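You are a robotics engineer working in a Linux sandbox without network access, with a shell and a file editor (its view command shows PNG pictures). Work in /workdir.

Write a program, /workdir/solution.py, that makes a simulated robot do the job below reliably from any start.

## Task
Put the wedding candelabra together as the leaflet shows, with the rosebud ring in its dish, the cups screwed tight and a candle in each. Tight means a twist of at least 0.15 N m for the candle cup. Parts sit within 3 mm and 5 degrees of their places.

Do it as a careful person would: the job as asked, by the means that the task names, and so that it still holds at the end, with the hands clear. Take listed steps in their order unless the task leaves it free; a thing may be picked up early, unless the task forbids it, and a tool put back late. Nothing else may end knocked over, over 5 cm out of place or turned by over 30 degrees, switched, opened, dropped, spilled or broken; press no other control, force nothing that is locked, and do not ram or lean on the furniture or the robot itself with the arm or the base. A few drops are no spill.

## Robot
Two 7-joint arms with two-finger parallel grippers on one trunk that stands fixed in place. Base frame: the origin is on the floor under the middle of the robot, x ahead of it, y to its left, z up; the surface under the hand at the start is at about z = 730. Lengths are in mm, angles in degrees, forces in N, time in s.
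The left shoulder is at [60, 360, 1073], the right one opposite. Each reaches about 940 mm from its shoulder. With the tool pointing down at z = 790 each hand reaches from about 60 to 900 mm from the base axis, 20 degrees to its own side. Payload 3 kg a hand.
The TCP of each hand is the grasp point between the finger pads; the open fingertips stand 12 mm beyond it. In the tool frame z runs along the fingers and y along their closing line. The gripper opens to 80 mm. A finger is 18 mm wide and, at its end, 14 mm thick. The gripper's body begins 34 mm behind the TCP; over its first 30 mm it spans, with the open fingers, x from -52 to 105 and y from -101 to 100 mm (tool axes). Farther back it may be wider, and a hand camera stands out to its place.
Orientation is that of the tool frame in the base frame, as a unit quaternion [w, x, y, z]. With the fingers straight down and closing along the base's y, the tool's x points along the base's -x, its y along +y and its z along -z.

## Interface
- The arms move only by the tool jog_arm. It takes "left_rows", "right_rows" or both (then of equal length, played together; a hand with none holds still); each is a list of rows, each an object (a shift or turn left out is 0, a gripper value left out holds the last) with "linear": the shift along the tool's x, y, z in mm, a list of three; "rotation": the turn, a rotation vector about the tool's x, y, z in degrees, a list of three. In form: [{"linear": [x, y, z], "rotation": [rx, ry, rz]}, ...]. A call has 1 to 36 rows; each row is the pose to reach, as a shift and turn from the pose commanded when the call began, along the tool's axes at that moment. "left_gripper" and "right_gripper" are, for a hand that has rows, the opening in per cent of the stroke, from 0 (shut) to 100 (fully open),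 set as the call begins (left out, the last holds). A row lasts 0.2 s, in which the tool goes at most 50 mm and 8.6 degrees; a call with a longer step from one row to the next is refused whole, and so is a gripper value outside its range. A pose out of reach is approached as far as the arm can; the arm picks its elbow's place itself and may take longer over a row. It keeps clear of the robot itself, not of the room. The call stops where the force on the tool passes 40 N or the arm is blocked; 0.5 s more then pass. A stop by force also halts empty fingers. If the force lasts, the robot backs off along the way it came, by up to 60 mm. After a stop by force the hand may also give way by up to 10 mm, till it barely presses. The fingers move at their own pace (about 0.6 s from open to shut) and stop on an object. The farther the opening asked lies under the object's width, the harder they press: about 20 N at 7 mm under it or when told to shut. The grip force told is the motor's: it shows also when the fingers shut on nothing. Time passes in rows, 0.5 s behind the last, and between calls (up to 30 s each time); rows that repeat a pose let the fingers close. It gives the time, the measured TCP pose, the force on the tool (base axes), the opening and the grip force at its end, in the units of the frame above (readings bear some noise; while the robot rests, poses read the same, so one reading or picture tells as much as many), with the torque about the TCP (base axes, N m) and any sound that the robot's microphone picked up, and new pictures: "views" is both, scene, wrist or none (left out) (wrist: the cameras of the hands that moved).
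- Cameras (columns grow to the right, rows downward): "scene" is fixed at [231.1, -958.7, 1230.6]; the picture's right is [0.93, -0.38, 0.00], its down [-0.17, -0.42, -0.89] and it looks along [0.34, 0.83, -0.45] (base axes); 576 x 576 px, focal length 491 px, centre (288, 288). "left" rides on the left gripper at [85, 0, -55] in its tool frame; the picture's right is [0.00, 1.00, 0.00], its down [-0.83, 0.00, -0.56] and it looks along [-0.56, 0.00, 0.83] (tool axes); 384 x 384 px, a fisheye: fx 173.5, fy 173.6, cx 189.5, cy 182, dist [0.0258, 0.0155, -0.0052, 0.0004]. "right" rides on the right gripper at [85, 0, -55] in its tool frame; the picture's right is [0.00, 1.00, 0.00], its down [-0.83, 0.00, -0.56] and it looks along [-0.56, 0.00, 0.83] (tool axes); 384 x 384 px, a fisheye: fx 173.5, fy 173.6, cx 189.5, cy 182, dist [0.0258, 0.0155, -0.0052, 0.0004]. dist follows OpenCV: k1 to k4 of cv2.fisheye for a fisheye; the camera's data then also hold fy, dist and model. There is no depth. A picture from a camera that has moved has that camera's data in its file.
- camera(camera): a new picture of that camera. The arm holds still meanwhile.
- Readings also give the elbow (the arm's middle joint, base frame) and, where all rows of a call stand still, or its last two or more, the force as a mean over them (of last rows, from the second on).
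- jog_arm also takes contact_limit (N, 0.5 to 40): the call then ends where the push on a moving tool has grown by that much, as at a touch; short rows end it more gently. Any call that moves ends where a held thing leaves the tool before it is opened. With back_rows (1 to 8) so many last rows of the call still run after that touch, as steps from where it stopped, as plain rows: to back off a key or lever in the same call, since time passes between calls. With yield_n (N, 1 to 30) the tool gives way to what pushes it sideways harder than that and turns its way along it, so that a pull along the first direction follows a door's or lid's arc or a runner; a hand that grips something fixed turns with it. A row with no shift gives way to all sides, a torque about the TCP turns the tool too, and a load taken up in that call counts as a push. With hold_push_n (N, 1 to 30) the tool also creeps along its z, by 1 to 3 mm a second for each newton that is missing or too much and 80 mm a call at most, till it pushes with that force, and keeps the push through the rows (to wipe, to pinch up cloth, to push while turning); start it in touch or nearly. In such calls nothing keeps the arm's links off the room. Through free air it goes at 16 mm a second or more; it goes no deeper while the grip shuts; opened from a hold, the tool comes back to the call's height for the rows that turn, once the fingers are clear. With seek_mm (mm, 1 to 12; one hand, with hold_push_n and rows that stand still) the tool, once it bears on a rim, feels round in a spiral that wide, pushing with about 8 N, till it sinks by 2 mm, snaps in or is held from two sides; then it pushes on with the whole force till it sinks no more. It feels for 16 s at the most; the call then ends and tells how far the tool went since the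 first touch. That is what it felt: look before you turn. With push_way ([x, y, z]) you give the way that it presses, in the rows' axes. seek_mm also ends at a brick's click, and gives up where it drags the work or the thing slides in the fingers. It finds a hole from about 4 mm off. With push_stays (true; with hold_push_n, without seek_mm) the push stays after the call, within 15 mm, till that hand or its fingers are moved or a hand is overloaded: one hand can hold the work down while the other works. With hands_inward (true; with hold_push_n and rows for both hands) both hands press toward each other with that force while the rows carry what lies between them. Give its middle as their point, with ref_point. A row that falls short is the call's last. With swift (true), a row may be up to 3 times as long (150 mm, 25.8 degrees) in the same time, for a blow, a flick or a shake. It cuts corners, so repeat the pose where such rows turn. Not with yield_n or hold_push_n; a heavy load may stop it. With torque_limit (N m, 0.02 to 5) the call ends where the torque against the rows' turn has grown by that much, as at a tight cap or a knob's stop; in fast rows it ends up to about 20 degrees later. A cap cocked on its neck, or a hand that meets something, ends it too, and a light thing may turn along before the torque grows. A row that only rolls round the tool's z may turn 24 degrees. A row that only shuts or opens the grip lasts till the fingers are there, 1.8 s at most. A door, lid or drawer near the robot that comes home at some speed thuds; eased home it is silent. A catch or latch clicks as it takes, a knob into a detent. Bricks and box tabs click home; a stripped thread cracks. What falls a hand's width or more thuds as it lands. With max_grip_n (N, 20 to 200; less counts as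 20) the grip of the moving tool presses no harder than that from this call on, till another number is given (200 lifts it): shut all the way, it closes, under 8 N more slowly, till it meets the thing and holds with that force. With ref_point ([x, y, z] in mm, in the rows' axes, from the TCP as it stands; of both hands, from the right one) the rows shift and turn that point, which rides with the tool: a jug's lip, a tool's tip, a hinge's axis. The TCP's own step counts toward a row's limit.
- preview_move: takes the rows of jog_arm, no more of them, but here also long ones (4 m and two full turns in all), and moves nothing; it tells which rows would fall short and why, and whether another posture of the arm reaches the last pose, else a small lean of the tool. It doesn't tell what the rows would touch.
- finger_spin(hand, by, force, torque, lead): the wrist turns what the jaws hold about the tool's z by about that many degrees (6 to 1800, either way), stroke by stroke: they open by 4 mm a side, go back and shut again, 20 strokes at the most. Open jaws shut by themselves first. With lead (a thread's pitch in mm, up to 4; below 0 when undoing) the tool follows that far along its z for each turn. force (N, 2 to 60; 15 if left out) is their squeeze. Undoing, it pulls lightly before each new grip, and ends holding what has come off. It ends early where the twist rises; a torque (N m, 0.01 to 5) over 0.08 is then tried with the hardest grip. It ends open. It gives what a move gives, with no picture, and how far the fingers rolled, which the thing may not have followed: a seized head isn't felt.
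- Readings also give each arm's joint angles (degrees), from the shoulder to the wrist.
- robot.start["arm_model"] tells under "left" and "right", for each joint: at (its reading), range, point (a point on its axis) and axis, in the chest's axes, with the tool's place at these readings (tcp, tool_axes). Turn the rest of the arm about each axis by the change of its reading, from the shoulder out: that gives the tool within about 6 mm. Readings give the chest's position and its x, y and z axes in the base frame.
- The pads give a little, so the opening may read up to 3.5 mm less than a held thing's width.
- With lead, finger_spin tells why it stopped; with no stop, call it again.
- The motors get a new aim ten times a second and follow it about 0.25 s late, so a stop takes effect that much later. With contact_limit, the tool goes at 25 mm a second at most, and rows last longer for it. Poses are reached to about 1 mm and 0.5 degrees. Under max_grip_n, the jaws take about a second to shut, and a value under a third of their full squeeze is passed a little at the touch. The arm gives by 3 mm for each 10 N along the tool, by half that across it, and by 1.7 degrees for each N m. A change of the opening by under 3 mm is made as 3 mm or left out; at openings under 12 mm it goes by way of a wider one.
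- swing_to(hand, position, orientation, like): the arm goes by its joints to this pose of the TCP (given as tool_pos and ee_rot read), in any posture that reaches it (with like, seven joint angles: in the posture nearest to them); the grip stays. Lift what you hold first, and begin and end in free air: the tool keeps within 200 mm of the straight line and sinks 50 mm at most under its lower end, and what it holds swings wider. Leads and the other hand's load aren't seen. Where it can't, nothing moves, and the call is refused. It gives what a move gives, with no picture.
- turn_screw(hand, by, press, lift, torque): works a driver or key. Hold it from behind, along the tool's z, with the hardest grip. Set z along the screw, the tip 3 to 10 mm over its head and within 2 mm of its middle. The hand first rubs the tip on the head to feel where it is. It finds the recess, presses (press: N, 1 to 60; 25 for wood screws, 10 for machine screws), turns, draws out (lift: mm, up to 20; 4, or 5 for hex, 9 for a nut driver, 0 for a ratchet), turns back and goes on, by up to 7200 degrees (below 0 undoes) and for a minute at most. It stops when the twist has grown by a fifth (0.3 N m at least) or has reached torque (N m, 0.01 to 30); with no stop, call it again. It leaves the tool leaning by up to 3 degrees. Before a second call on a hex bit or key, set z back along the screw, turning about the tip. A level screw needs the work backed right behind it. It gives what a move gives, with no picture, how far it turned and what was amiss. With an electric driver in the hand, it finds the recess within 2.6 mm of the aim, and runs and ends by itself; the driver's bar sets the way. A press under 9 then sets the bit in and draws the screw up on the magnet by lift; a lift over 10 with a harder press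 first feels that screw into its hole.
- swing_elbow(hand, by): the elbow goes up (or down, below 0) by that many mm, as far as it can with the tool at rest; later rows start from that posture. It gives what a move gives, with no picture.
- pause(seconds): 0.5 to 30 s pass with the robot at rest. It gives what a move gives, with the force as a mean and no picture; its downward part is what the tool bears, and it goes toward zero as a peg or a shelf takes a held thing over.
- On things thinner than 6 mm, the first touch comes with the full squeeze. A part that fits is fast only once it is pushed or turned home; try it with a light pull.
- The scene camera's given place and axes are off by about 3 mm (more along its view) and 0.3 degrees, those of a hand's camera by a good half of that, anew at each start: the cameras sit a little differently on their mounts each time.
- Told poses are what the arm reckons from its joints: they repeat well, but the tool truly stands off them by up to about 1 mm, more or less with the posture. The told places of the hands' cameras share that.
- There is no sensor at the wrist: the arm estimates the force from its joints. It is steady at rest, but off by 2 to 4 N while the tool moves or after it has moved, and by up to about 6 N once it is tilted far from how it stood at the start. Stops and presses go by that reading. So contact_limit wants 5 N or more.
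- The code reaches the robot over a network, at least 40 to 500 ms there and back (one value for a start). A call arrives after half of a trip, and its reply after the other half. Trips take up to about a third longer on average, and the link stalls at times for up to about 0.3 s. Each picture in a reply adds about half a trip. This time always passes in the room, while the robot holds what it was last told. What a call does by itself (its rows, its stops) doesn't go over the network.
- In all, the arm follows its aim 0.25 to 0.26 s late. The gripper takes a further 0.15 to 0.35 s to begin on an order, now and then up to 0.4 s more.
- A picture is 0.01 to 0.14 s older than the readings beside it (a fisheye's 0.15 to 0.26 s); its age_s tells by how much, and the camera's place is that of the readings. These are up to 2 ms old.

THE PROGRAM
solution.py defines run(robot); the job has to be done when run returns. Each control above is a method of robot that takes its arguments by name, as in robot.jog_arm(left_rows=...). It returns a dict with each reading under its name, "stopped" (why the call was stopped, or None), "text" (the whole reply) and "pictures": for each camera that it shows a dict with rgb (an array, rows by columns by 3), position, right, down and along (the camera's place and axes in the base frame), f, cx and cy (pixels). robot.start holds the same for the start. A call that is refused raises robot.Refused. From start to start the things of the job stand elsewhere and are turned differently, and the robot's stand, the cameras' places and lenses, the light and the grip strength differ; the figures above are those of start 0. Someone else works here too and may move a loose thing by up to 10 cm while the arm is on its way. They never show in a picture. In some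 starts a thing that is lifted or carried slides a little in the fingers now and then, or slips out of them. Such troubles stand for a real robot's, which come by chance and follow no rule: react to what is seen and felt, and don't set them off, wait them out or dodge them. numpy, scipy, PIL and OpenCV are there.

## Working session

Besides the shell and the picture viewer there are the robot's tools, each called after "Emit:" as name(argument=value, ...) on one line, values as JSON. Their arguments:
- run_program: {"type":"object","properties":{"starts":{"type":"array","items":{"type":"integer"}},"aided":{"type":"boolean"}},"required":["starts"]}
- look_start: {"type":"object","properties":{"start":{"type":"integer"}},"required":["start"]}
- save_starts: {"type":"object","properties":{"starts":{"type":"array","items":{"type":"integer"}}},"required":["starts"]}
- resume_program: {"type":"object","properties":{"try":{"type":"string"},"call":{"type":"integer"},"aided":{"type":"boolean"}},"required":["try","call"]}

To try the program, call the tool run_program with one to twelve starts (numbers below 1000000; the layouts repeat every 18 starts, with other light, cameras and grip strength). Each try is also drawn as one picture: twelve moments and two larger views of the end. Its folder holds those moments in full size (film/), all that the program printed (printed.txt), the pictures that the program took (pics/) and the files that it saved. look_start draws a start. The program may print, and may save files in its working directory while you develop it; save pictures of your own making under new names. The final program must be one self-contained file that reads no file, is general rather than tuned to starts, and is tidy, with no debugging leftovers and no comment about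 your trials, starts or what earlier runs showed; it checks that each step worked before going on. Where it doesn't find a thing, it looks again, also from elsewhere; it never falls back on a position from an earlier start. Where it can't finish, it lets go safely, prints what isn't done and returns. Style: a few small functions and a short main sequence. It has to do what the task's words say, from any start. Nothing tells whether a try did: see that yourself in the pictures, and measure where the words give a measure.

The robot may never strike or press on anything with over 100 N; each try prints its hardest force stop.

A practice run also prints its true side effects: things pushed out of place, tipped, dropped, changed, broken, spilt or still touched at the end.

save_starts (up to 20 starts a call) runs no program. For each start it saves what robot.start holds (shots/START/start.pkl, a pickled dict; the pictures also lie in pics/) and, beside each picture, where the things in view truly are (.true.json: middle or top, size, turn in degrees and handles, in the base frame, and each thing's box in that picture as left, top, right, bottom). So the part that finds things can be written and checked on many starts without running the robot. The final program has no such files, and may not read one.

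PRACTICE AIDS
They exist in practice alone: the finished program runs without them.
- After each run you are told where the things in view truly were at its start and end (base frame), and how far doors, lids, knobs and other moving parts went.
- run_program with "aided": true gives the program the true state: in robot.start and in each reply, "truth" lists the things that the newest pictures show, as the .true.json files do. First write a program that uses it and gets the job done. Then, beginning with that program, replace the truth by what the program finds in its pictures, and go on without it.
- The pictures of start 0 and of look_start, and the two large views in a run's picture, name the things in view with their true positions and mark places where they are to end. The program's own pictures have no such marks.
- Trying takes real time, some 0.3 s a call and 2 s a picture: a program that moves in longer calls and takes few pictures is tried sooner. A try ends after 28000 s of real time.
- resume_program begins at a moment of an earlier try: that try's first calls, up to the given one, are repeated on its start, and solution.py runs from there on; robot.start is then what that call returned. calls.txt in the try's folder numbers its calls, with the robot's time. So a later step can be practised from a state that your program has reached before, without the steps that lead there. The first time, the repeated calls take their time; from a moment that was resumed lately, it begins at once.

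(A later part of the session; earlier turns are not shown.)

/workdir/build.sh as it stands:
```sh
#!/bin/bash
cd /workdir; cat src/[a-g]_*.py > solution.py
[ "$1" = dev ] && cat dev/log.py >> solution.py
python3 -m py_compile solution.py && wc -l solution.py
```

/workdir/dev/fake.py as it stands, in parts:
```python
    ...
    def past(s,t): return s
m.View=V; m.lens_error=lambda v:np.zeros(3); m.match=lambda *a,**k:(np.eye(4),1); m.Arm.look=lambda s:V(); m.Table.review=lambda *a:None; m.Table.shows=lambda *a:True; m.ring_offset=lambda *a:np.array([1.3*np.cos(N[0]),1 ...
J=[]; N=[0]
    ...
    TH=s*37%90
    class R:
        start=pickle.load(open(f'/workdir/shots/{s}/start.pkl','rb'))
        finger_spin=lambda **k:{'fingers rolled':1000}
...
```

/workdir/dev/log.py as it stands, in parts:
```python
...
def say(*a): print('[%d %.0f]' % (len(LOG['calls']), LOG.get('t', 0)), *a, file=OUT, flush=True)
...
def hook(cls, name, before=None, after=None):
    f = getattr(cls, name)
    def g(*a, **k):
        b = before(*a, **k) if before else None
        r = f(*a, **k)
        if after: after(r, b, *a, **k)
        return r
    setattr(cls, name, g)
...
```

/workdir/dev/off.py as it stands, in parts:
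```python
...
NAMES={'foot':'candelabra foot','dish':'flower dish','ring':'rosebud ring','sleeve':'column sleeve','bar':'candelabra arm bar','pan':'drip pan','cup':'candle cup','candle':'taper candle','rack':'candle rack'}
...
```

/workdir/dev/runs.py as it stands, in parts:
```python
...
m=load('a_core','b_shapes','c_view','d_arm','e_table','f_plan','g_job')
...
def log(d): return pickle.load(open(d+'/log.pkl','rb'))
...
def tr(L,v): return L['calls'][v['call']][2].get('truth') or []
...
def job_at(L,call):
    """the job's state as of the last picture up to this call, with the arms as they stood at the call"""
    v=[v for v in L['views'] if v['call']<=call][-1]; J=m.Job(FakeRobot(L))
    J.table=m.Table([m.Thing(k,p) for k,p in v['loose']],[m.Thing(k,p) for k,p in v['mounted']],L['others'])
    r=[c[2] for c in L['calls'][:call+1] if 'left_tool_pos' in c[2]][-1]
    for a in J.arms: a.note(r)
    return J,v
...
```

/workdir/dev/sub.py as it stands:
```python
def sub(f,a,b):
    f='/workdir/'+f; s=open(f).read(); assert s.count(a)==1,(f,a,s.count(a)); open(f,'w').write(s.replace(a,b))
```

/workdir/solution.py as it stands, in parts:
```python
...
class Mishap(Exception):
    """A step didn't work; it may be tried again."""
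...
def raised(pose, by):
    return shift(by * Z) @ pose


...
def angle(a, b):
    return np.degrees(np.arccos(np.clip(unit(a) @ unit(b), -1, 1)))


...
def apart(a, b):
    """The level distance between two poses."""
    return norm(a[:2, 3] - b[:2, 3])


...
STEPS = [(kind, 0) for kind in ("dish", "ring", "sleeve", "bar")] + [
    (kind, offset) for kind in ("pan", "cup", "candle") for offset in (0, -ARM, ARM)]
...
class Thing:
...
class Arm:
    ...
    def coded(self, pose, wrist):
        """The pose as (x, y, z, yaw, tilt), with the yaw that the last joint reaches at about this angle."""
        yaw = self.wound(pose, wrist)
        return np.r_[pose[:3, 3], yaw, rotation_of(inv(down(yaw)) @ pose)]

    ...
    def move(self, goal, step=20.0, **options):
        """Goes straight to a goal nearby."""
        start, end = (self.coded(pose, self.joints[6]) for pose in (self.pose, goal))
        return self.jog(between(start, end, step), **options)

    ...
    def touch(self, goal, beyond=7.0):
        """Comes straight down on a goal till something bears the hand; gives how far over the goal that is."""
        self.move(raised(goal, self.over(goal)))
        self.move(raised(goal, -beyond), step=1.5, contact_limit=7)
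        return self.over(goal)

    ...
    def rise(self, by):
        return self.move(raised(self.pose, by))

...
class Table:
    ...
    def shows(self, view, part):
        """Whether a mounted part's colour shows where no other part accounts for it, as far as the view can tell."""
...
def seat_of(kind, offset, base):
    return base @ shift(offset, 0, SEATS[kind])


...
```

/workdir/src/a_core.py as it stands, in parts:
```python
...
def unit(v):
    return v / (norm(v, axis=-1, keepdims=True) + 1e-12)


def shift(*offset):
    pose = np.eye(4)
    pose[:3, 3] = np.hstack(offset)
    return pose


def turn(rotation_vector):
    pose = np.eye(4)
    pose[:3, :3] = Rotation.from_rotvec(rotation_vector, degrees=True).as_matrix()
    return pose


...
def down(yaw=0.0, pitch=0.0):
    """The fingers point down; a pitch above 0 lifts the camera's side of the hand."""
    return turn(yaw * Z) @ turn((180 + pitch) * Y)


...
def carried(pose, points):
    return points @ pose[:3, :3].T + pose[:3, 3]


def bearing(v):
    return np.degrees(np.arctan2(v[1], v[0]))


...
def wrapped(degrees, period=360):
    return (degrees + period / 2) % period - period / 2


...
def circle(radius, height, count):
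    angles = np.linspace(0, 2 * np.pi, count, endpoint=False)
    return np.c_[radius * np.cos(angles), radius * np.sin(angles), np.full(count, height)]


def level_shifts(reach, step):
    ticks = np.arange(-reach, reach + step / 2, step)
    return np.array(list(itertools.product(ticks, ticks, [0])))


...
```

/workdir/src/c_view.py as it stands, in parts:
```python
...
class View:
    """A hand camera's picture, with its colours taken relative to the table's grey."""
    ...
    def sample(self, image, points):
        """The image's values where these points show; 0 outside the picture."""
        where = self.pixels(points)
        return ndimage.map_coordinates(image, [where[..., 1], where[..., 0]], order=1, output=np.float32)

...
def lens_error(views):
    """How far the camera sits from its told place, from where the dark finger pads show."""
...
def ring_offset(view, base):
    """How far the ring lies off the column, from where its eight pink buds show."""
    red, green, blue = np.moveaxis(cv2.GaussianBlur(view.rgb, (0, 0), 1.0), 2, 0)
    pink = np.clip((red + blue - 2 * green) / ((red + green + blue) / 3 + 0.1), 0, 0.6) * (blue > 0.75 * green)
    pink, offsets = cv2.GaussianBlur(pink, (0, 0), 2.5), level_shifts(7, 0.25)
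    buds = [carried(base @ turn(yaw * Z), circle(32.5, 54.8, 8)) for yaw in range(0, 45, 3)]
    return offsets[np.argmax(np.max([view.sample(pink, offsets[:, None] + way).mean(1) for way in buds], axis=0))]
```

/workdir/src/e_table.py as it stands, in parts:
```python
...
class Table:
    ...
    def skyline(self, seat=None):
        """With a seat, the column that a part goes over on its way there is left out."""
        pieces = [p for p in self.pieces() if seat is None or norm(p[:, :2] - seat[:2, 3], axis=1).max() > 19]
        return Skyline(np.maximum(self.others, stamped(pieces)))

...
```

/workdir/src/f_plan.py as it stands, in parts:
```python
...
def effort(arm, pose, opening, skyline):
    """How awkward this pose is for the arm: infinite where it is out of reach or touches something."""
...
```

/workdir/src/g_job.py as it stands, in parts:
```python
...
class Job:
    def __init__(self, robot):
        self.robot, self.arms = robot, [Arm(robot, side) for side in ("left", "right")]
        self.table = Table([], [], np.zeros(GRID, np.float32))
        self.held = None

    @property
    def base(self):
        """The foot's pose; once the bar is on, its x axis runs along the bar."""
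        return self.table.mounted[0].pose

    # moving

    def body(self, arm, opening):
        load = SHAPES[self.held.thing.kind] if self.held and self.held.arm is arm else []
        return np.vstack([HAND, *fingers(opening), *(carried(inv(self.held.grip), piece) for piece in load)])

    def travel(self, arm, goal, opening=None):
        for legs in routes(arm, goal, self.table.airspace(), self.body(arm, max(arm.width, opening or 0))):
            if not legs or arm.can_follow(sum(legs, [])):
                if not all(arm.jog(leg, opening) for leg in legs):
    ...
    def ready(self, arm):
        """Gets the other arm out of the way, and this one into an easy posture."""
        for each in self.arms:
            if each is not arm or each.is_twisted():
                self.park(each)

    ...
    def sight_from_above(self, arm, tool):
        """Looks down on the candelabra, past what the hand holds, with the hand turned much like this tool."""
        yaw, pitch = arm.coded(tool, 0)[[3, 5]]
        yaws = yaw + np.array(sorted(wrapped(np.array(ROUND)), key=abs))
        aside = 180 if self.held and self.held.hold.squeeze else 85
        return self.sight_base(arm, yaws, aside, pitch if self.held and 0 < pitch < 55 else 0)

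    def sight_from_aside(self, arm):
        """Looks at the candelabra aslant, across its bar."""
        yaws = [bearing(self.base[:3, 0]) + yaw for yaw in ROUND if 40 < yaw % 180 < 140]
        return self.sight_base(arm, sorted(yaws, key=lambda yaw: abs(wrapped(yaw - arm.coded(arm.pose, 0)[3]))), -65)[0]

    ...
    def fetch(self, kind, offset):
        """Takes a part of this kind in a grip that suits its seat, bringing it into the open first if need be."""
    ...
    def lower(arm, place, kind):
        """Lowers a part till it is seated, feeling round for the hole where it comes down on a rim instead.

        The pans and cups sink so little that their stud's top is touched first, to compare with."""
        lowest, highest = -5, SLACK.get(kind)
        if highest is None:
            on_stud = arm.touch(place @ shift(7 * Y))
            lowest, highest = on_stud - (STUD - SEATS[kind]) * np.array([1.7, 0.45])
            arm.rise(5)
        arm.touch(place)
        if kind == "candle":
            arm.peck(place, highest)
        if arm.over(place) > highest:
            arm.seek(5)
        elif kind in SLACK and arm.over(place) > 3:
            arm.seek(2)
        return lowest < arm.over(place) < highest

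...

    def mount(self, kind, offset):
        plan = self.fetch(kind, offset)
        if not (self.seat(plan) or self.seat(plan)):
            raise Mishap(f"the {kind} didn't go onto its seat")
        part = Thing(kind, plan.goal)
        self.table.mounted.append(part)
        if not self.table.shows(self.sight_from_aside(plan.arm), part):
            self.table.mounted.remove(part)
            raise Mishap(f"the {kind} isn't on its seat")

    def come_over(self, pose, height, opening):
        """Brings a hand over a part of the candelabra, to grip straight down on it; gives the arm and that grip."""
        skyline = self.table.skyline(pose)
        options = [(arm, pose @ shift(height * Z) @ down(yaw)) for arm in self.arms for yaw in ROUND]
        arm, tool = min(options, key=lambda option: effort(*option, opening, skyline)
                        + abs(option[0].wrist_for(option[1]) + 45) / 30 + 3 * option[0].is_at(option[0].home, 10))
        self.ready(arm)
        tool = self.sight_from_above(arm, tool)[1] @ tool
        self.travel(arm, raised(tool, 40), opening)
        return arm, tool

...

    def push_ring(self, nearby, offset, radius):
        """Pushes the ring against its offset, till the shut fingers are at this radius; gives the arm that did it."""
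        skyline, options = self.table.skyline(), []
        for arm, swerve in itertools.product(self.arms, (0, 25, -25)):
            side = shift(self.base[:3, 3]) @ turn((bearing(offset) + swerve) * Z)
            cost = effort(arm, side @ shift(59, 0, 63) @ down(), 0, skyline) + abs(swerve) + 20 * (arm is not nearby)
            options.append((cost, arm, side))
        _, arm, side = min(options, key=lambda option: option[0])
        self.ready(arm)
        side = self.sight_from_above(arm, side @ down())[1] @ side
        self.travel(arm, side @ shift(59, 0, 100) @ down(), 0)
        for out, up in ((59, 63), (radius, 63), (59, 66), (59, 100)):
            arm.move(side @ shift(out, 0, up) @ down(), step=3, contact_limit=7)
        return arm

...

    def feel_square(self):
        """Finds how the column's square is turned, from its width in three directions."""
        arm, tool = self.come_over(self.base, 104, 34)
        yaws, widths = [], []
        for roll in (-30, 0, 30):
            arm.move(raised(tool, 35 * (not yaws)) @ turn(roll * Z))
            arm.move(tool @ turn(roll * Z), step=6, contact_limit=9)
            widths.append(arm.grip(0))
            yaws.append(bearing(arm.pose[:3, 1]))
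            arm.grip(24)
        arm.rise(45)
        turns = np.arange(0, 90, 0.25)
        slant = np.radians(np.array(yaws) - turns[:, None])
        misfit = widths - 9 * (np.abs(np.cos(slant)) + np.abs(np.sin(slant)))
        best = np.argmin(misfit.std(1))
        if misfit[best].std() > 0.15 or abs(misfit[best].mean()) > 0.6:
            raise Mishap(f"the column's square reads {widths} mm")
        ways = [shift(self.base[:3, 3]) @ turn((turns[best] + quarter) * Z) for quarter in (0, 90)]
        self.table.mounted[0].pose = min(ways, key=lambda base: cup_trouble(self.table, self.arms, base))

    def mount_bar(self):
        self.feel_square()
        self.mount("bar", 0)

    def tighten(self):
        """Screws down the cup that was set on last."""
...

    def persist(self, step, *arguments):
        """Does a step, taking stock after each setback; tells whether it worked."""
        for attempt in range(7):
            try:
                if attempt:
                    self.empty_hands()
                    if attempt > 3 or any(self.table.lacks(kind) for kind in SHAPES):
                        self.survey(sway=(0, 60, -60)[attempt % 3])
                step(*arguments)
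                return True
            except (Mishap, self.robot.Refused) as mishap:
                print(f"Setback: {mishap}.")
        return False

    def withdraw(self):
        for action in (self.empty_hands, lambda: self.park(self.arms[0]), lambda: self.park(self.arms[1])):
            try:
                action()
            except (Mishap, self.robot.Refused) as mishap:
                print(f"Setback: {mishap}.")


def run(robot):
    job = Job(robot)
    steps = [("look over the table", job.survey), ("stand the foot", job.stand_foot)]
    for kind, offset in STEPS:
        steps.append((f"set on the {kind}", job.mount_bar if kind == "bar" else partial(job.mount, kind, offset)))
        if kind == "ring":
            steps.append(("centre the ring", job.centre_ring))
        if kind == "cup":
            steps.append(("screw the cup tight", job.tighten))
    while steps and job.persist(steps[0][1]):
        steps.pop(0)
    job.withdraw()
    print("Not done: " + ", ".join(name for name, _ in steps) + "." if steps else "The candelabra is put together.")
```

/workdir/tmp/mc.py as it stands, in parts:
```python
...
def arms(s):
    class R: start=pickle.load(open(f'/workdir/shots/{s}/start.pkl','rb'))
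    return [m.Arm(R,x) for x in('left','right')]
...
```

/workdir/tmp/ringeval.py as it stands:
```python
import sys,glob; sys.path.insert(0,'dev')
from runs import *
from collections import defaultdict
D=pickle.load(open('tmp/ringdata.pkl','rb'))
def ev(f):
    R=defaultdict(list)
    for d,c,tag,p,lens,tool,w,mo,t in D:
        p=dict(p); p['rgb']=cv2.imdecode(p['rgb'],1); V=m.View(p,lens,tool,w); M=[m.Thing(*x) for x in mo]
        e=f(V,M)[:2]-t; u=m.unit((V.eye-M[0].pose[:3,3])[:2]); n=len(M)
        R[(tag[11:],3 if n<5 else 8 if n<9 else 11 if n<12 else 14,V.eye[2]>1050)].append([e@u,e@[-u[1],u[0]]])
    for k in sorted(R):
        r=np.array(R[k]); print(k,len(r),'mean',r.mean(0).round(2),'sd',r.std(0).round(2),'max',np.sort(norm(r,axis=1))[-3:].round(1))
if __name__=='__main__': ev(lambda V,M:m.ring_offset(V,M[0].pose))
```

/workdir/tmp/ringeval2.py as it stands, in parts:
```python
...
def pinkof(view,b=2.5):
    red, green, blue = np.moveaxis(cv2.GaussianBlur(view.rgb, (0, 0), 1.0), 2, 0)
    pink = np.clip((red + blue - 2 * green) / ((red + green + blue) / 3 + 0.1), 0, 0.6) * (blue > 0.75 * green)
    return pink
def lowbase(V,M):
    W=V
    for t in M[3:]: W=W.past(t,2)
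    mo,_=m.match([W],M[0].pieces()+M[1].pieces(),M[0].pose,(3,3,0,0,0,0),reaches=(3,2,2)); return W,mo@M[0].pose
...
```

View /workdir/tmp/a.png

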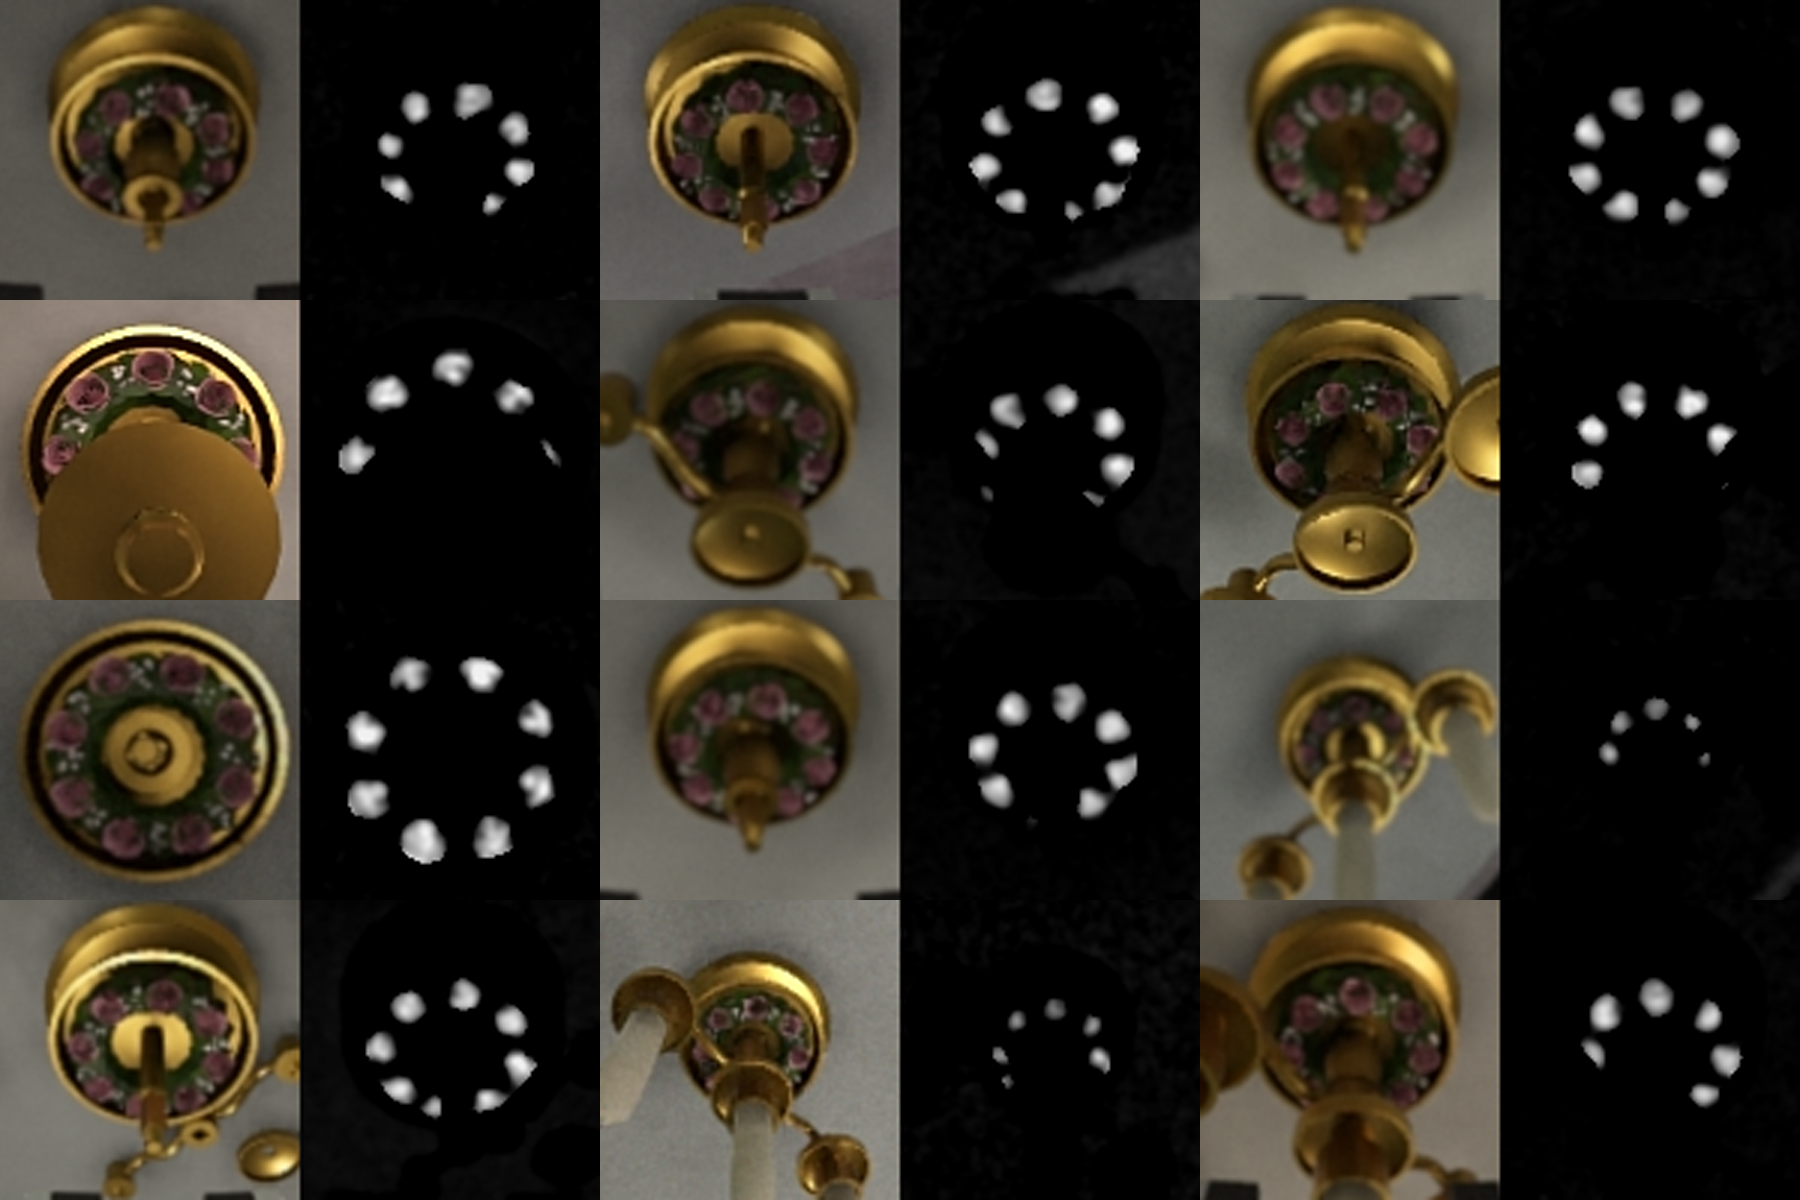

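```bash
cd /workdir && cat > tmp/buds.py <<'E'
import sys; sys.path.insert(0,'tmp')
from ringeval2 import *
np.set_printoptions(precision=1,suppress=True,linewidth=200)
n=0
for d,c,tag,p,lens,tool,w,mo,t in D:
    if 'above' not in tag: continue
    p=dict(p); p['rgb']=cv2.imdecode(p['rgb'],1); V=m.View(p,lens,tool,w); base=mo[0][1]
    g=m.level_shifts(50,.5)+base[:3,3]+54.8*m.Z; im=V.sample(pinkof(V),g)
    lab,k=ndimage.label((im>.12).reshape(201,201)); P=[(g[lab.ravel()==i,:2]*im[lab.ravel()==i,None]).sum(0)/im[lab.ravel()==i].sum() for i in range(1,k+1) if (lab==i).sum()>200]
    if len(P)!=8: continue
    P=np.array(P)-base[:2,3]; c0=P.mean(0); P-=c0; a=np.degrees(np.arctan2(P[:,1],P[:,0])); o=np.argsort(a); da=np.diff(np.r_[a[o],a[o][0]+360]); r=norm(P[o],axis=1); s=np.argmax(da-np.roll(da,1)*.5)
    n+=1
    if n%5==0: print(d,c0-t,np.roll(da,-s),np.roll(r,-s))
E
python3 tmp/buds.py; cat >> tmp/ringeval2.py <<'E'
E
python3 - <<'E'
import sys; sys.path.insert(0,'/workdir/tmp'); sys.path.insert(0,'/workdir/dev')
from ringeval2 import *
for R,H in ((32.5,54.8),(32,54.8)):
    def f4(V,M):
        pink=cv2.GaussianBlur(pinkof(V),(0,0),2.0); offsets=m.level_shifts(7,.25)
        return offsets[np.argmax(V.sample(pink,offsets[:,None]+m.carried(M[0].pose,m.circle(R,H,64))).mean(1))]
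    print(R,H); ev(f4)
E
```

```text
024_start15 [-0.8  0.9] [46.7 43.9 44.2 46.2 43.7 45.6 45.8 43.8] [36.9 35.2 35.7 35.1 36.7 35.2 36.2 35.4]
024_start16 [ 0.4 -0. ] [47.6 43.1 46.  45.6 44.7 43.6 46.1 43.4] [37.  34.8 35.8 35.7 35.4 35.  35.4 34.2]
024_start17 [0.4 1. ] [46.5 43.8 44.8 46.8 43.4 45.9 45.3 43.6] [36.8 34.9 35.7 35.9 35.9 35.8 36.  34.5]
024_start7 [0.1 0.5] [46.7 43.5 45.  45.  45.  44.6 46.  44.2] [36.9 35.  35.3 34.9 35.7 35.4 35.8 34.7]
025_start18 [ 0.8 -0. ] [46.8 43.6 45.3 45.4 45.6 44.4 45.1 43.6] [36.3 35.5 36.2 35.5 36.4 35.7 36.  34.8]
025_start19 [ 1.2 -0.9] [46.8 44.2 45.4 46.1 43.7 46.1 43.8 44. ] [34.5 36.5 35.2 35.5 34.6 37.  33.4 35.8]
025_start23 [-0.7 -0.4] [47.4 42.7 45.3 45.7 43.7 45.7 43.8 45.7] [35.5 35.8 35.8 35.2 34.1 36.1 35.2 35.6]
025_start28 [ 1.7 -0.7] [46.6 44.2 43.3 45.  45.  46.3 45.5 44.1] [35.  35.2 35.  35.2 34.1 36.9 35.3 36.5]
025_start30 [ 1.8 -1.2] [47.  43.3 44.6 47.5 44.5 45.3 45.1 42.6] [35.7 34.3 36.6 35.5 36.1 36.  35.6 34.5]
025_start31 [1.1 0.9] [47.9 41.5 44.9 47.6 43.5 44.9 46.5 43.2] [36.3 34.2 35.  34.7 35.5 35.7 35.  34.5]
027_start25 [1.6 1.1] [47.1 43.1 46.2 46.1 45.1 43.7 45.3 43.4] [36.  34.9 35.8 35.3 36.3 34.7 35.1 34.2]
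027_start26 [-0.3 -0.9] [46.3 45.2 44.2 46.  44.7 46.  43.2 44.5] [35.5 35.9 35.4 36.2 35.2 35.9 35.  35.2]
027_start32 [ 0.5 -0. ] [47.5 43.1 45.7 45.6 43.1 46.7 46.  42.3] [35.7 36.7 36.4 36.6 35.8 37.6 35.8 37.4]
027_start33 [1.1 1.5] [47.4 43.5 44.2 46.1 45.1 45.  45.8 42.9] [36.  34.4 34.8 35.1 35.6 35.1 35.4 34.3]
027_start34 [0.7 0.3] [46.  44.3 45.1 46.2 43.7 44.9 46.  43.7] [36.3 35.4 35.2 35.  35.9 35.2 35.5 34.2]
028_start20 [ 0.5 -0. ] [46.3 44.1 44.9 45.4 44.1 45.3 44.8 45.2] [36.5 36.  35.  36.1 35.2 36.7 34.5 36.4]
32.5 54.8
('above', 3, np.False_) 89 mean [ 0.16 -0.12] sd [1.43 1.16] max [4.9 5.5 5.8]
('aside', 3, np.False_) 89 mean [ 0.33 -0.08] sd [1.11 0.7 ] max [2.6 2.9 3.5]
('aside', 8, np.False_) 96 mean [2.43 0.12] sd [0.95 1.83] max [4.5 4.7 4.8]
('aside', 11, np.False_) 71 mean [2.12 0.2 ] sd [1.08 1.33] max [4.5 4.5 4.7]
('aside', 14, np.False_) 29 mean [ 2.67 -0.36] sd [0.99 1.29] max [4.2 4.9 5. ]
('aside', 14, np.True_) 38 mean [2.52 0.47] sd [1.47 1.34] max [4.6 5.1 5.3]
32 54.8
('above', 3, np.False_) 89 mean [ 0.18 -0.11] sd [1.54 1.18] max [5.4 6.2 6.3]
('aside', 3, np.False_) 89 mean [ 0.64 -0.15] sd [1.21 0.75] max [3.1 3.7 4.1]
('aside', 8, np.False_) 96 mean [2.91 0.13] sd [1.02 1.96] max [5.2 5.3 5.4]
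('aside', 11, np.False_) 71 mean [2.57 0.24] sd [1.17 1.41] max [5.3 5.3 5.3]
('aside', 14, np.False_) 29 mean [ 3.11 -0.42] sd [1.03 1.4 ] max [4.8 5.3 5.5]
('aside', 14, np.True_) 38 mean [3.08 0.45] sd [1.57 1.59] max [5.6 5.6 6.1]
```

```bash
cd /workdir && cat > tmp/ringeval3.py <<'E'
import sys; sys.path.insert(0,'/workdir/tmp'); sys.path.insert(0,'/workdir/dev')
from ringeval2 import *
import ringeval
ringeval.D[:]=[x for x in ringeval.D if 'aside' in x[2]]
R,H,B,low=map(float,sys.argv[1:])
def f(V,M):
    base=lowbase(V,M)[1] if low else M[0].pose
    pink=cv2.GaussianBlur(pinkof(V),(0,0),B); offsets=m.level_shifts(7,.25)
    buds=[m.carried(base@m.turn(y*m.Z),m.circle(R,H,8)) for y in np.arange(0,45,1.5)]
    return offsets[np.argmax(np.max([V.sample(pink,offsets[:,None]+w).mean(1) for w in buds],axis=0))]
print(sys.argv[1:]); ev(f)
E
(python3 tmp/ringeval3.py 35.3 54.8 2.5 0 >tmp/o1; python3 tmp/ringeval3.py 34.3 54.8 2.5 0 >>tmp/o1) & (python3 tmp/ringeval3.py 35.3 54.8 1.5 0 >tmp/o2; python3 tmp/ringeval3.py 35.3 54.8 2.5 1 >>tmp/o2); wait; cat tmp/o1 tmp/o2
```

```text
['35.3', '54.8', '2.5', '0']
('aside', 3, np.False_) 89 mean [-0.58 -0.11] sd [0.67 0.63] max [2. 2. 2.]
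('aside', 8, np.False_) 96 mean [-0.53  0.07] sd [0.74 0.66] max [2.4 2.4 2.8]
('aside', 11, np.False_) 71 mean [-0.25 -0.03] sd [0.85 0.62] max [1.8 2.2 2.2]
('aside', 14, np.False_) 29 mean [-0.16  0.07] sd [0.81 0.72] max [1.7 2.  2.2]
('aside', 14, np.True_) 38 mean [-0.31  0.41] sd [0.87 0.95] max [2.5 2.5 2.5]
['34.3', '54.8', '2.5', '0']
('aside', 3, np.False_) 89 mean [-0.35 -0.11] sd [0.66 0.63] max [1.6 1.8 1.8]
('aside', 8, np.False_) 96 mean [-0.06  0.06] sd [0.8  0.75] max [2.2 2.2 2.4]
('aside', 11, np.False_) 71 mean [ 0.19 -0.04] sd [0.84 0.68] max [2.2 2.4 2.5]
('aside', 14, np.False_) 29 mean [0.19 0.07] sd [0.86 0.67] max [1.8 1.9 2. ]
('aside', 14, np.True_) 38 mean [0.13 0.4 ] sd [0.94 0.81] max [2.  2.  2.5]
['35.3', '54.8', '1.5', '0']
('aside', 3, np.False_) 89 mean [-0.58 -0.09] sd [0.62 0.72] max [1.8 1.8 1.8]
('aside', 8, np.False_) 96 mean [-0.46  0.07] sd [0.89 0.86] max [2.5 2.5 2.7]
('aside', 11, np.False_) 71 mean [-0.04 -0.06] sd [0.95 0.82] max [2.4 2.5 2.8]
('aside', 14, np.False_) 29 mean [-0.09  0.1 ] sd [0.88 0.83] max [2.2 2.3 2.3]
('aside', 14, np.True_) 38 mean [-0.26  0.44] sd [0.91 1.  ] max [2.5 2.7 2.9]
['35.3', '54.8', '2.5', '1']
('aside', 3, np.False_) 89 mean [-0.56 -0.1 ] sd [0.67 0.63] max [2. 2. 2.]
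('aside', 8, np.False_) 96 mean [-0.61  0.07] sd [0.67 0.64] max [2.  2.2 2.2]
('aside', 11, np.False_) 71 mean [-0.57 -0.02] sd [0.65 0.64] max [2. 2. 2.]
('aside', 14, np.False_) 29 mean [-0.51 -0.01] sd [0.76 0.76] max [1.9 2.3 2.3]
('aside', 14, np.True_) 38 mean [0.93 0.28] sd [1.85 1.17] max [4.3 5.  6.2]
```

```bash
cd /workdir && cat > tmp/pushfeas.py <<'E'
import sys,glob; sys.path.insert(0,'dev')
from runs import *
import itertools
from collections import Counter
C=Counter()
for d in sorted(glob.glob('runs/02[578]_*')):
    L=log(d); J,v=job_at(L,len(L['calls'])-1); sk=J.table.skyline(); row=[]
    if d.endswith('25') and '028' in d: print([u for u in tr(L,v) if 'ring' in u['name'] or 'dish' in u['name']])
    for b in range(0,360,15):
        side=J.base@m.turn(b*m.Z); best=(np.inf,'.')
        for arm,(ch,yaw,p) in itertools.product(J.arms,(('a',0,62),('b',0,75),('c',180,-30),('d',180,-45))):
            e=m.effort(arm,side@m.shift(59,0,65)@m.down(yaw,p),0,sk)
            if e<best[0]: best=(e,ch.upper() if e<100 else ch)
        row.append(best[1])
    print(d[5:].ljust(12),J.base[:2,3].round(),'%4.0f'%m.bearing(J.base[:3,0]),''.join(row))
E
python3 tmp/pushfeas.py
```

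```text
025_start18  [ 411. -105.]   91 ...BBA.........bBDDDBB..
025_start19  [405.   1.]   87 .....AAAA......BBDDDBB..
025_start20  [406.  89.]   87 .......ABb.....bBDDDA...
025_start23  [437. 148.]   18 ....BDA........BBADDBb..
025_start27  [629. 105.]   28 ...bBDDABb.....bBDA.....
025_start28  [ 481. -283.]   61 ...bBAD........BBDDDBb..
025_start30  [403.  95.]  104 .....AAABb.....BBDDDBb..
025_start31  [452. 167.]  105 ......DABB.....BBDDDA...
027_start25  [391. -32.]   74 .....AAAA......bBDDDBb..
027_start26  [403. 104.]  102 ......AABB.....BBDDDAb..
027_start29  [ 411. -105.]   89 ...BBAA........BBDDDBB..
027_start32  [ 618. -135.]   14 ...BBDDABB......BDDDA...
027_start33  [618.  60.]  108 ...bBDAABb.........DBb..
027_start34  [453. 193.]  102 ......DABb.....BBDDDAB..
027_start35  [618. 148.]  118 ...BBDAABb..........d...
028_start20  [409.  89.]   87 .......ABb.....bBDDDA...
[{'name': 'flower dish', 'centre': [456.0, 94.0, 770.0], 'size': [107.0, 107.0, 16.0], 'yaw': 62.0, 'tilt': 0, 'foot_top_z': [762.0, 778.0]}, {'name': 'rosebud ring', 'centre': [456.0, 94.0, 777.0], 'size': [90.0, 90.0, 25.0], 'yaw': -94.0, 'tilt': 0, 'foot_top_z': [765.0, 790.0]}]
028_start25  [454.  95.]  164 ...BBAAABB.....BBDDDB...
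```

```bash
cd /workdir && cat > tmp/pushes.py <<'E'
import sys,glob; sys.path.insert(0,'dev')
from runs import *
np.set_printoptions(precision=1,suppress=True,linewidth=200)
rows=[]
for d in sorted(glob.glob('runs/02[345678]_*')):
    L=log(d); Vs=[v for v in L['views'] if len(v['mounted'])==3 and v['tag'].startswith('sight')]
    for a,b in zip(Vs,Vs[1:]):
        if a['tag']!='sight_from_above' or b['tag']!='sight_from_aside' or a['held'] or len(b['mounted'])!=3: continue
        g=lambda v,n:[u for u in tr(L,v) if u['name']==NAMES[n]][0]
        try: r0,r1,f=g(a,'ring'),g(b,'ring'),g(b,'foot')
        except IndexError: continue
        P=[np.array(c[2][a['side']+'_tool_pos']) for c in L['calls'][a['call']:b['call']] if c[0]=='jog_arm']; P=[p for p in P if p[2]<800]
        if not P: continue
        fc=np.array(f['centre'][:2]); p=min(P,key=lambda p:norm(p[:2]-fc)); u=m.unit(P[0][:2]-fc); w=np.array([-u[1],u[0]])
        o0,o1=np.array(r0['centre'][:2])-fc,np.array(r1['centre'][:2])-fc
        rows.append((m.wrapped(m.bearing(u)-r0['yaw'],45),d[5:],'face %.1f z %.1f'%((p[:2]-fc)@u-9,p[2]-742),'before',np.array([o0@u,o0@w]),'after',np.array([o1@u,o1@w]),'dyaw',r1['yaw']-r0['yaw'],'gap %.1f'%((p[:2]-fc-o1)@u-9)))
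for r in sorted(rows,key=lambda r:r[0]): print('%4.0f'%r[0],*r[1:])
E
python3 tmp/pushes.py
```

```text
 -22 027_start33 face 44.5 z 51.2 before [0.5 0.8] after [0.5 0.8] dyaw 1.0 gap 43.9
 -17 025_start30 face 45.1 z 51.4 before [ 1.4 -0.4] after [ 1.4 -0.4] dyaw 0.0 gap 43.7
 -17 025_start30 face 44.5 z 51.2 before [ 1.4 -0.4] after [0. 0.] dyaw 0.0 gap 44.5
 -16 026_start21 face 43.2 z 50.8 before [ 1.4 -0.2] after [-0.8 -0.6] dyaw -1.0 gap 44.0
 -11 027_start25 face 46.6 z 50.3 before [1.7 1. ] after [1.7 1. ] dyaw 0.0 gap 44.8
 -11 025_start27 face 45.0 z 51.6 before [2.2 0.4] after [0. 0.] dyaw 0.0 gap 45.0
  -9 025_start28 face 43.3 z 51.3 before [1.8 0.9] after [-1.8  1.3] dyaw -1.0 gap 45.1
  -8 026_start22 face 44.6 z 51.1 before [ 0.8 -0.6] after [0. 0.] dyaw 1.0 gap 44.6
  -7 024_start16 face 44.4 z 50.3 before [1.7 1. ] after [-0.5  0.9] dyaw -1.0 gap 44.9
  -7 024_start17 face 44.5 z 51.3 before [1.8 0.9] after [-0.5  0.9] dyaw 0.0 gap 44.9
  -7 023_start15 face 42.4 z 51.2 before [3.5 0.9] after [-2.2  0.6] dyaw 1.0 gap 44.6
  -5 023_start15 face 40.9 z 51.2 before [ 2.2 -0.4] after [-3.6  0.1] dyaw 1.0 gap 44.5
  -3 023_start15 face 41.1 z 51.4 before [4.2 0.1] after [-3.5 -0.7] dyaw 1.0 gap 44.6
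  -1 023_start15 face 40.5 z 50.8 before [ 3.6 -0.5] after [-4.2 -0.3] dyaw 2.0 gap 44.7
  -0 023_start15 face 41.7 z 50.8 before [0.1 4. ] after [-2.  3.] dyaw 0.0 gap 43.7
  -0 023_start15 face 40.4 z 51.6 before [-2.  3.] after [-3.  3.] dyaw 1.0 gap 43.4
  -0 023_start15 face 42.8 z 50.7 before [2.8 0.2] after [-2.2  0.6] dyaw 0.0 gap 45.0
   0 023_start15 face 41.1 z 50.8 before [-1.  3.] after [-2.  2.] dyaw -1.0 gap 43.1
   0 023_start15 face 42.5 z 51.5 before [3. 3.] after [-1.  3.] dyaw 1.0 gap 43.5
   0 023_start15 face 39.5 z 50.6 before [-3.  -0.9] after [-4.   0.1] dyaw 0.0 gap 43.5
   1 023_start15 face 40.1 z 51.2 before [-1. -1.] after [-3. -1.] dyaw 1.0 gap 43.1
   1 023_start15 face 42.3 z 51.1 before [ 3.  -1.1] after [-1. -1.] dyaw 0.0 gap 43.3
   1 023_start15 face 39.7 z 51.9 before [-2.  2.] after [-3.  1.] dyaw 1.0 gap 42.7
   3 025_start28 face 45.0 z 51.0 before [1.6 1.5] after [1.6 1.5] dyaw 0.0 gap 43.4
   4 023_start15 face 41.1 z 51.5 before [3.5 2.1] after [-2.8 -0. ] dyaw 0.0 gap 44.0
   4 027_start25 face 43.4 z 50.3 before [1.  1.7] after [-0.3  1.4] dyaw 1.0 gap 43.7
   8 023_start15 face 41.0 z 52.2 before [-3.  1.] after [-3.  1.] dyaw 0.0 gap 44.0
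   8 023_start15 face 40.7 z 51.0 before [-2. -1.] after [-4. -1.] dyaw 0.0 gap 44.7
   9 023_start15 face 40.5 z 50.5 before [-1.9  4.1] after [-4.   1.1] dyaw 3.0 gap 44.5
   9 023_start15 face 41.0 z 52.4 before [-3.  1.] after [-3. -0.] dyaw 1.0 gap 44.0
   9 023_start15 face 42.7 z 52.1 before [ 3. -0.] after [-2. -1.] dyaw 0.0 gap 44.7
   9 027_start25 face 46.0 z 50.1 before [2.  0.3] after [2.  0.3] dyaw 0.0 gap 44.1
   9 024_start16 face 43.0 z 51.0 before [2.8 0.6] after [-1.7  1.1] dyaw 0.0 gap 44.7
   9 023_start15 face 42.4 z 50.7 before [-0.9  4. ] after [-1.9  4. ] dyaw 1.0 gap 44.3
  10 023_start15 face 41.7 z 51.2 before [-0.  1.] after [-3.  1.] dyaw 1.0 gap 44.7
  10 023_start15 face 40.5 z 51.8 before [-4.  -0.9] after [-4.  -0.9] dyaw 0.0 gap 44.5
  10 027_start32 face 45.2 z 50.9 before [0. 0.] after [0. 0.] dyaw 0.0 gap 45.2
  12 023_start6 face 43.0 z 50.7 before [ 3.  -0.9] after [-1. -1.] dyaw -1.0 gap 44.0
  12 023_start6 face 41.8 z 51.4 before [-0.  1.] after [-2.  1.] dyaw 0.0 gap 43.8
  13 023_start6 face 40.3 z 50.8 before [-2.  1.] after [-3.  1.] dyaw -1.0 gap 43.3
  13 023_start6 face 40.3 z 50.8 before [-1. -1.] after [-3.  -1.1] dyaw 0.0 gap 43.3
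  13 023_start6 face 40.7 z 50.9 before [ 1.1 -4. ] after [-1.9 -3.1] dyaw -1.0 gap 42.7
  13 023_start6 face 40.0 z 51.1 before [-3. -1.] after [-4. -1.] dyaw -1.0 gap 44.0
  13 026_start24 face 42.5 z 51.2 before [1.9 0.6] after [-2.2  0.3] dyaw -1.0 gap 44.8
  14 023_start6 face 39.7 z 51.0 before [-3.  1.] after [-3.  1.] dyaw 1.0 gap 42.7
  14 023_start6 face 40.0 z 50.4 before [-1.9 -3.1] after [-2.9 -2.1] dyaw 0.0 gap 43.0
  15 027_start34 face 45.7 z 50.5 before [1.4 0.2] after [1.4 0.2] dyaw 0.0 gap 44.3
  15 023_start6 face 40.4 z 52.5 before [-0.7 -3.5] after [-2.8 -0. ] dyaw -6.0 gap 43.3
  17 025_start18 face 43.9 z 52.1 before [ 0.9 -1.8] after [-1.3 -1.8] dyaw 0.0 gap 45.2
  18 027_start34 face 44.1 z 50.5 before [1.4 0.1] after [0. 0.] dyaw 1.0 gap 44.1
  19 025_start19 face 43.9 z 51.6 before [0. 0.] after [0. 0.] dyaw 0.0 gap 43.9
```

```bash
cd /workdir && sed -i "s/(('a',0,62),('b',0,75),('c',180,-30),('d',180,-45))/(('a',0,70),)/; s/m.shift(59,0,65)/m.shift(62,0,64)/" tmp/pushfeas.py && python3 tmp/pushfeas.py | grep -v name
```

```text
025_start18  [ 411. -105.]   91 ...AAA.........aAAAAAA..
025_start19  [405.   1.]   87 .....AAA.......AAAAAAA..
025_start20  [406.  89.]   87 .......AAA.....AAAAAa...
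025_start23  [437. 148.]   18 ...AAAA........AAAAAAA..
025_start27  [629. 105.]   28 ...aAA.AAA.....aAAA.....
025_start28  [ 481. -283.]   61 ...aAAA........AAAAAAA..
025_start30  [403.  95.]  104 ......AAAA.....AAAAAAA..
025_start31  [452. 167.]  105 ......AAAA.....AAAAAA...
027_start25  [391. -32.]   74 .....AAA.......AAAAAAA..
027_start26  [403. 104.]  102 ......AAAA.....AAAAAAa..
027_start29  [ 411. -105.]   89 ...AAA.........AAAAAAA..
027_start32  [ 618. -135.]   14 ...AAAAAAA......AAAAA...
027_start33  [618.  60.]  108 ...AA.AAAA..........AA..
027_start34  [453. 193.]  102 ......AAAa.....AAAA..A..
027_start35  [618. 148.]  118 ...AA.AAAa..............
028_start20  [409.  89.]   87 .......AAa.....aAAAAa...
028_start25  [454.  95.]  164 ...AAAAAAA.....AAAAAA...
```

```bash
cd /workdir && cp -r src tmp/src_029 && PYTHONPATH=dev python3 - <<'E'
from sub import sub
sub('src/c_view.py','circle(32.5, 54.8, 8)) for yaw in range(0, 45, 3)]','circle(35, 54.3, 8)) for yaw in np.arange(0, 45, 1.5)]')
s=open('src/g_job.py').read()
a=s.index('    def push_ring'); b=s.index('    def feel_square')
s=s[:a]+'''    def push_ring(self, offset, depth):
        """Pushes the ring against its offset with the shut fingers; aslant and from the side, once the bar is on."""
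        skyline, options = self.table.skyline(), []
        for arm, swerve, (pitch, radius) in itertools.product(self.arms, range(-75, 76, 15), ((0, 59), (70, 61))):
            side = shift(self.base[:3, 3]) @ turn((bearing(offset) + swerve) * Z)
            tool = side @ shift(radius, 0, 63.5) @ down(0, pitch)
            cost = effort(arm, tool, 0, skyline) + abs(swerve) + pitch + 20 * (arm is not self.arm_at_work)
            options.append((cost, arm, tool, -depth * side[:3, 0]))
        cost, arm, tool, push = min(options, key=lambda option: option[0])
        if cost == np.inf:
            raise Mishap("no hand can get at the ring")
        self.ready(arm)
        tool = self.sight_from_above(arm, tool)[1] @ tool
        self.travel(arm, raised(tool, 37), 0)
        if arm.move(tool, step=3, contact_limit=7):
            arm.move(shift(push) @ tool, step=3, contact_limit=7)
        arm.move(raised(tool, 3), step=3)
        arm.rise(35)

    def centre_ring(self, tolerance):
        """Brings the ring to the middle of its dish, pushing farther each time that it stays off on the same side."""
        offset, depth = Z, 5
        for pushes in range(7):
            before, offset = offset, ring_offset(self.sight_from_aside(), self.base)
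            if norm(offset) < tolerance + 0.12 * pushes:
                return
            depth = min(depth + 1, 8) if angle(offset, before) < 60 else 5
            self.push_ring(offset, depth)
        raise Mishap("the ring lies off the middle of its dish")

'''+s[b:]
a=s.index('    def mount(self'); b=s.index('    def come_over')
s=s[:a]+'''    def set_on(self, kind, offset):
        if kind == "bar":
            self.feel_square()
        plan = self.fetch(kind, offset)
        if not (self.seat(plan) or self.seat(plan)):
            raise Mishap(f"the {kind} didn't go onto its seat")
        self.table.mounted.append(Thing(kind, plan.goal))
        return self.table.mounted[-1]

    def mount(self, kind, offset):
        """Sets a part on this seat, unless that has been done, and looks whether it is there."""
        seat = seat_of(kind, offset, self.base)
        there = [part for part in self.table.mounted if part.kind == kind and apart(part.pose, seat) < 20]
        part = there[0] if there else self.set_on(kind, offset)
        if not self.table.shows(self.sight_from_aside(), part):
            self.table.mounted.remove(part)
            raise Mishap(f"the {kind} isn't on its seat")

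'''+s[b:]
a=s.index('def run(robot)')
s=s[:a]+'''def run(robot):
    job = Job(robot)
    steps = [("look over the table", job.survey), ("stand the foot", job.stand_foot)]
    for kind, offset in STEPS:
        steps.append((f"set on the {kind}", partial(job.mount, kind, offset)))
        if kind == "ring":
            steps.append(("centre the ring", partial(job.centre_ring, 1.1)))
        if kind == "cup":
            steps.append(("screw the cup tight", job.tighten))
    steps.append(("check the ring", partial(job.centre_ring, 2.0)))
    steps += [("check a candle", partial(job.mount, kind, offset)) for kind, offset in STEPS if kind == "candle"]
    while steps and job.persist(steps[0][1]):
        steps.pop(0)
    job.withdraw()
    print("Not done: " + ", ".join(name for name, _ in steps) + "." if steps else "The candelabra is put together.")
'''
open('src/g_job.py','w').write(s)
sub('src/g_job.py','''    def mount_bar(self):
        self.feel_square()
        self.mount("bar", 0)

''','')
sub('src/g_job.py','''    # moving
''','''    @property
    def arm_at_work(self):
        return max(self.arms, key=lambda arm: apart(arm.pose, arm.home))

    # moving
''')
sub('src/g_job.py','''    def sight_from_aside(self, arm):
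        """Looks at the candelabra aslant, across its bar."""
''','''    def sight_from_aside(self):
        """Looks at the candelabra aslant, across its bar."""
        arm = self.arm_at_work
''')
sub('src/g_job.py','on_stud = arm.touch(place @ shift(7 * Y))','on_stud = min(arm.touch(place @ shift(7 * Y)), 16)')
sub('src/g_job.py','def persist(self, step, *arguments):','def persist(self, step):')
sub('src/g_job.py','step(*arguments)','step()')
E
cat > dev/offring.py <<'E'

# ---------------- stress test: leaves the ring off the middle
_cr = Job.centre_ring; DONE = []
def centre_ring(job, tol):
    if tol > 1.5: return _cr(job, tol)
    if not DONE:
        a = np.radians(job.arms[0].lens_error[0] * 1000); job.sight_from_aside(); job.push_ring(np.array([np.cos(a), np.sin(a), 0]), 9); DONE.append(1)
Job.centre_ring = centre_ring
hook(Job, 'push_ring', before=lambda job, o, d: say('PUSH', o, d), after=lambda r, b, job, o, d: say('  pushed', job.arm_at_work.side, job.arm_at_work.coded(job.arm_at_work.pose, 0)))
E
sed -i 's/m.Job.sight_slide=lambda \*a:None/m.Job.sight_slide=lambda *a:None; RO=[2.3]; m.ring_offset=lambda *a:np.array([np.cos(N[0]),np.sin(N[0]),0])*(1.3 if N[0]<250 else 2.3)/' dev/fake.py; ./build.sh; awk 'length>120 {print FNR": "length}' solution.py; bash dev/allfake.sh
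```

```text
1335 solution.py
layout 0    drag pan    calls 402 25s layout 1    calls 392 28s layout 2    calls 378 16s layout 3    calls 373 18s layout 4    unreachable left travel [524.44 353.17 944.   133.    -0.    -0.    -0.  ]    unreachable left travel [524.44 353.17 946.5  133.    -0.    -0.    -0.  ]    calls 384 16s layout 5    unreachable right travel [ 455.53  106.01 1006.5   -75.25   -0.      0.     -0.  ]    calls 392 24s layout 6    calls 384 23s layout 7    calls 385 27s layout 8    calls 395 28s layout 9 Traceback (most recent call last):   File "sol", line 1307, in persist   File "sol", line 1244, in centre_ring   File "sol", line 1227, in push_ring sol.Mishap: no hand can get at the ring  During handling of the above exception, another exception occurred:  Traceback (most recent call last):   File "/workdir/dev/fake.py", line 49, in <module>     m.Table.map_others=mo; t0=time.time(); N[0]=0; print('layout',s); m.run(R); print('   calls',N[0],'%.0fs'%(time.time()-t0),flush=True)                                                                       ~~~~~^^^   File "sol", line 1332, in run   File "sol", line 1309, in persist AttributeError: type object 'R' has no attribute 'Refused' 
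```

```bash
cd /workdir && sed -i 's/^    class R:/    class R:\n        Refused=KeyError/' dev/fake.py && ./build.sh dev && cat dev/offring.py >> solution.py
```

```text
1404 solution.py
```

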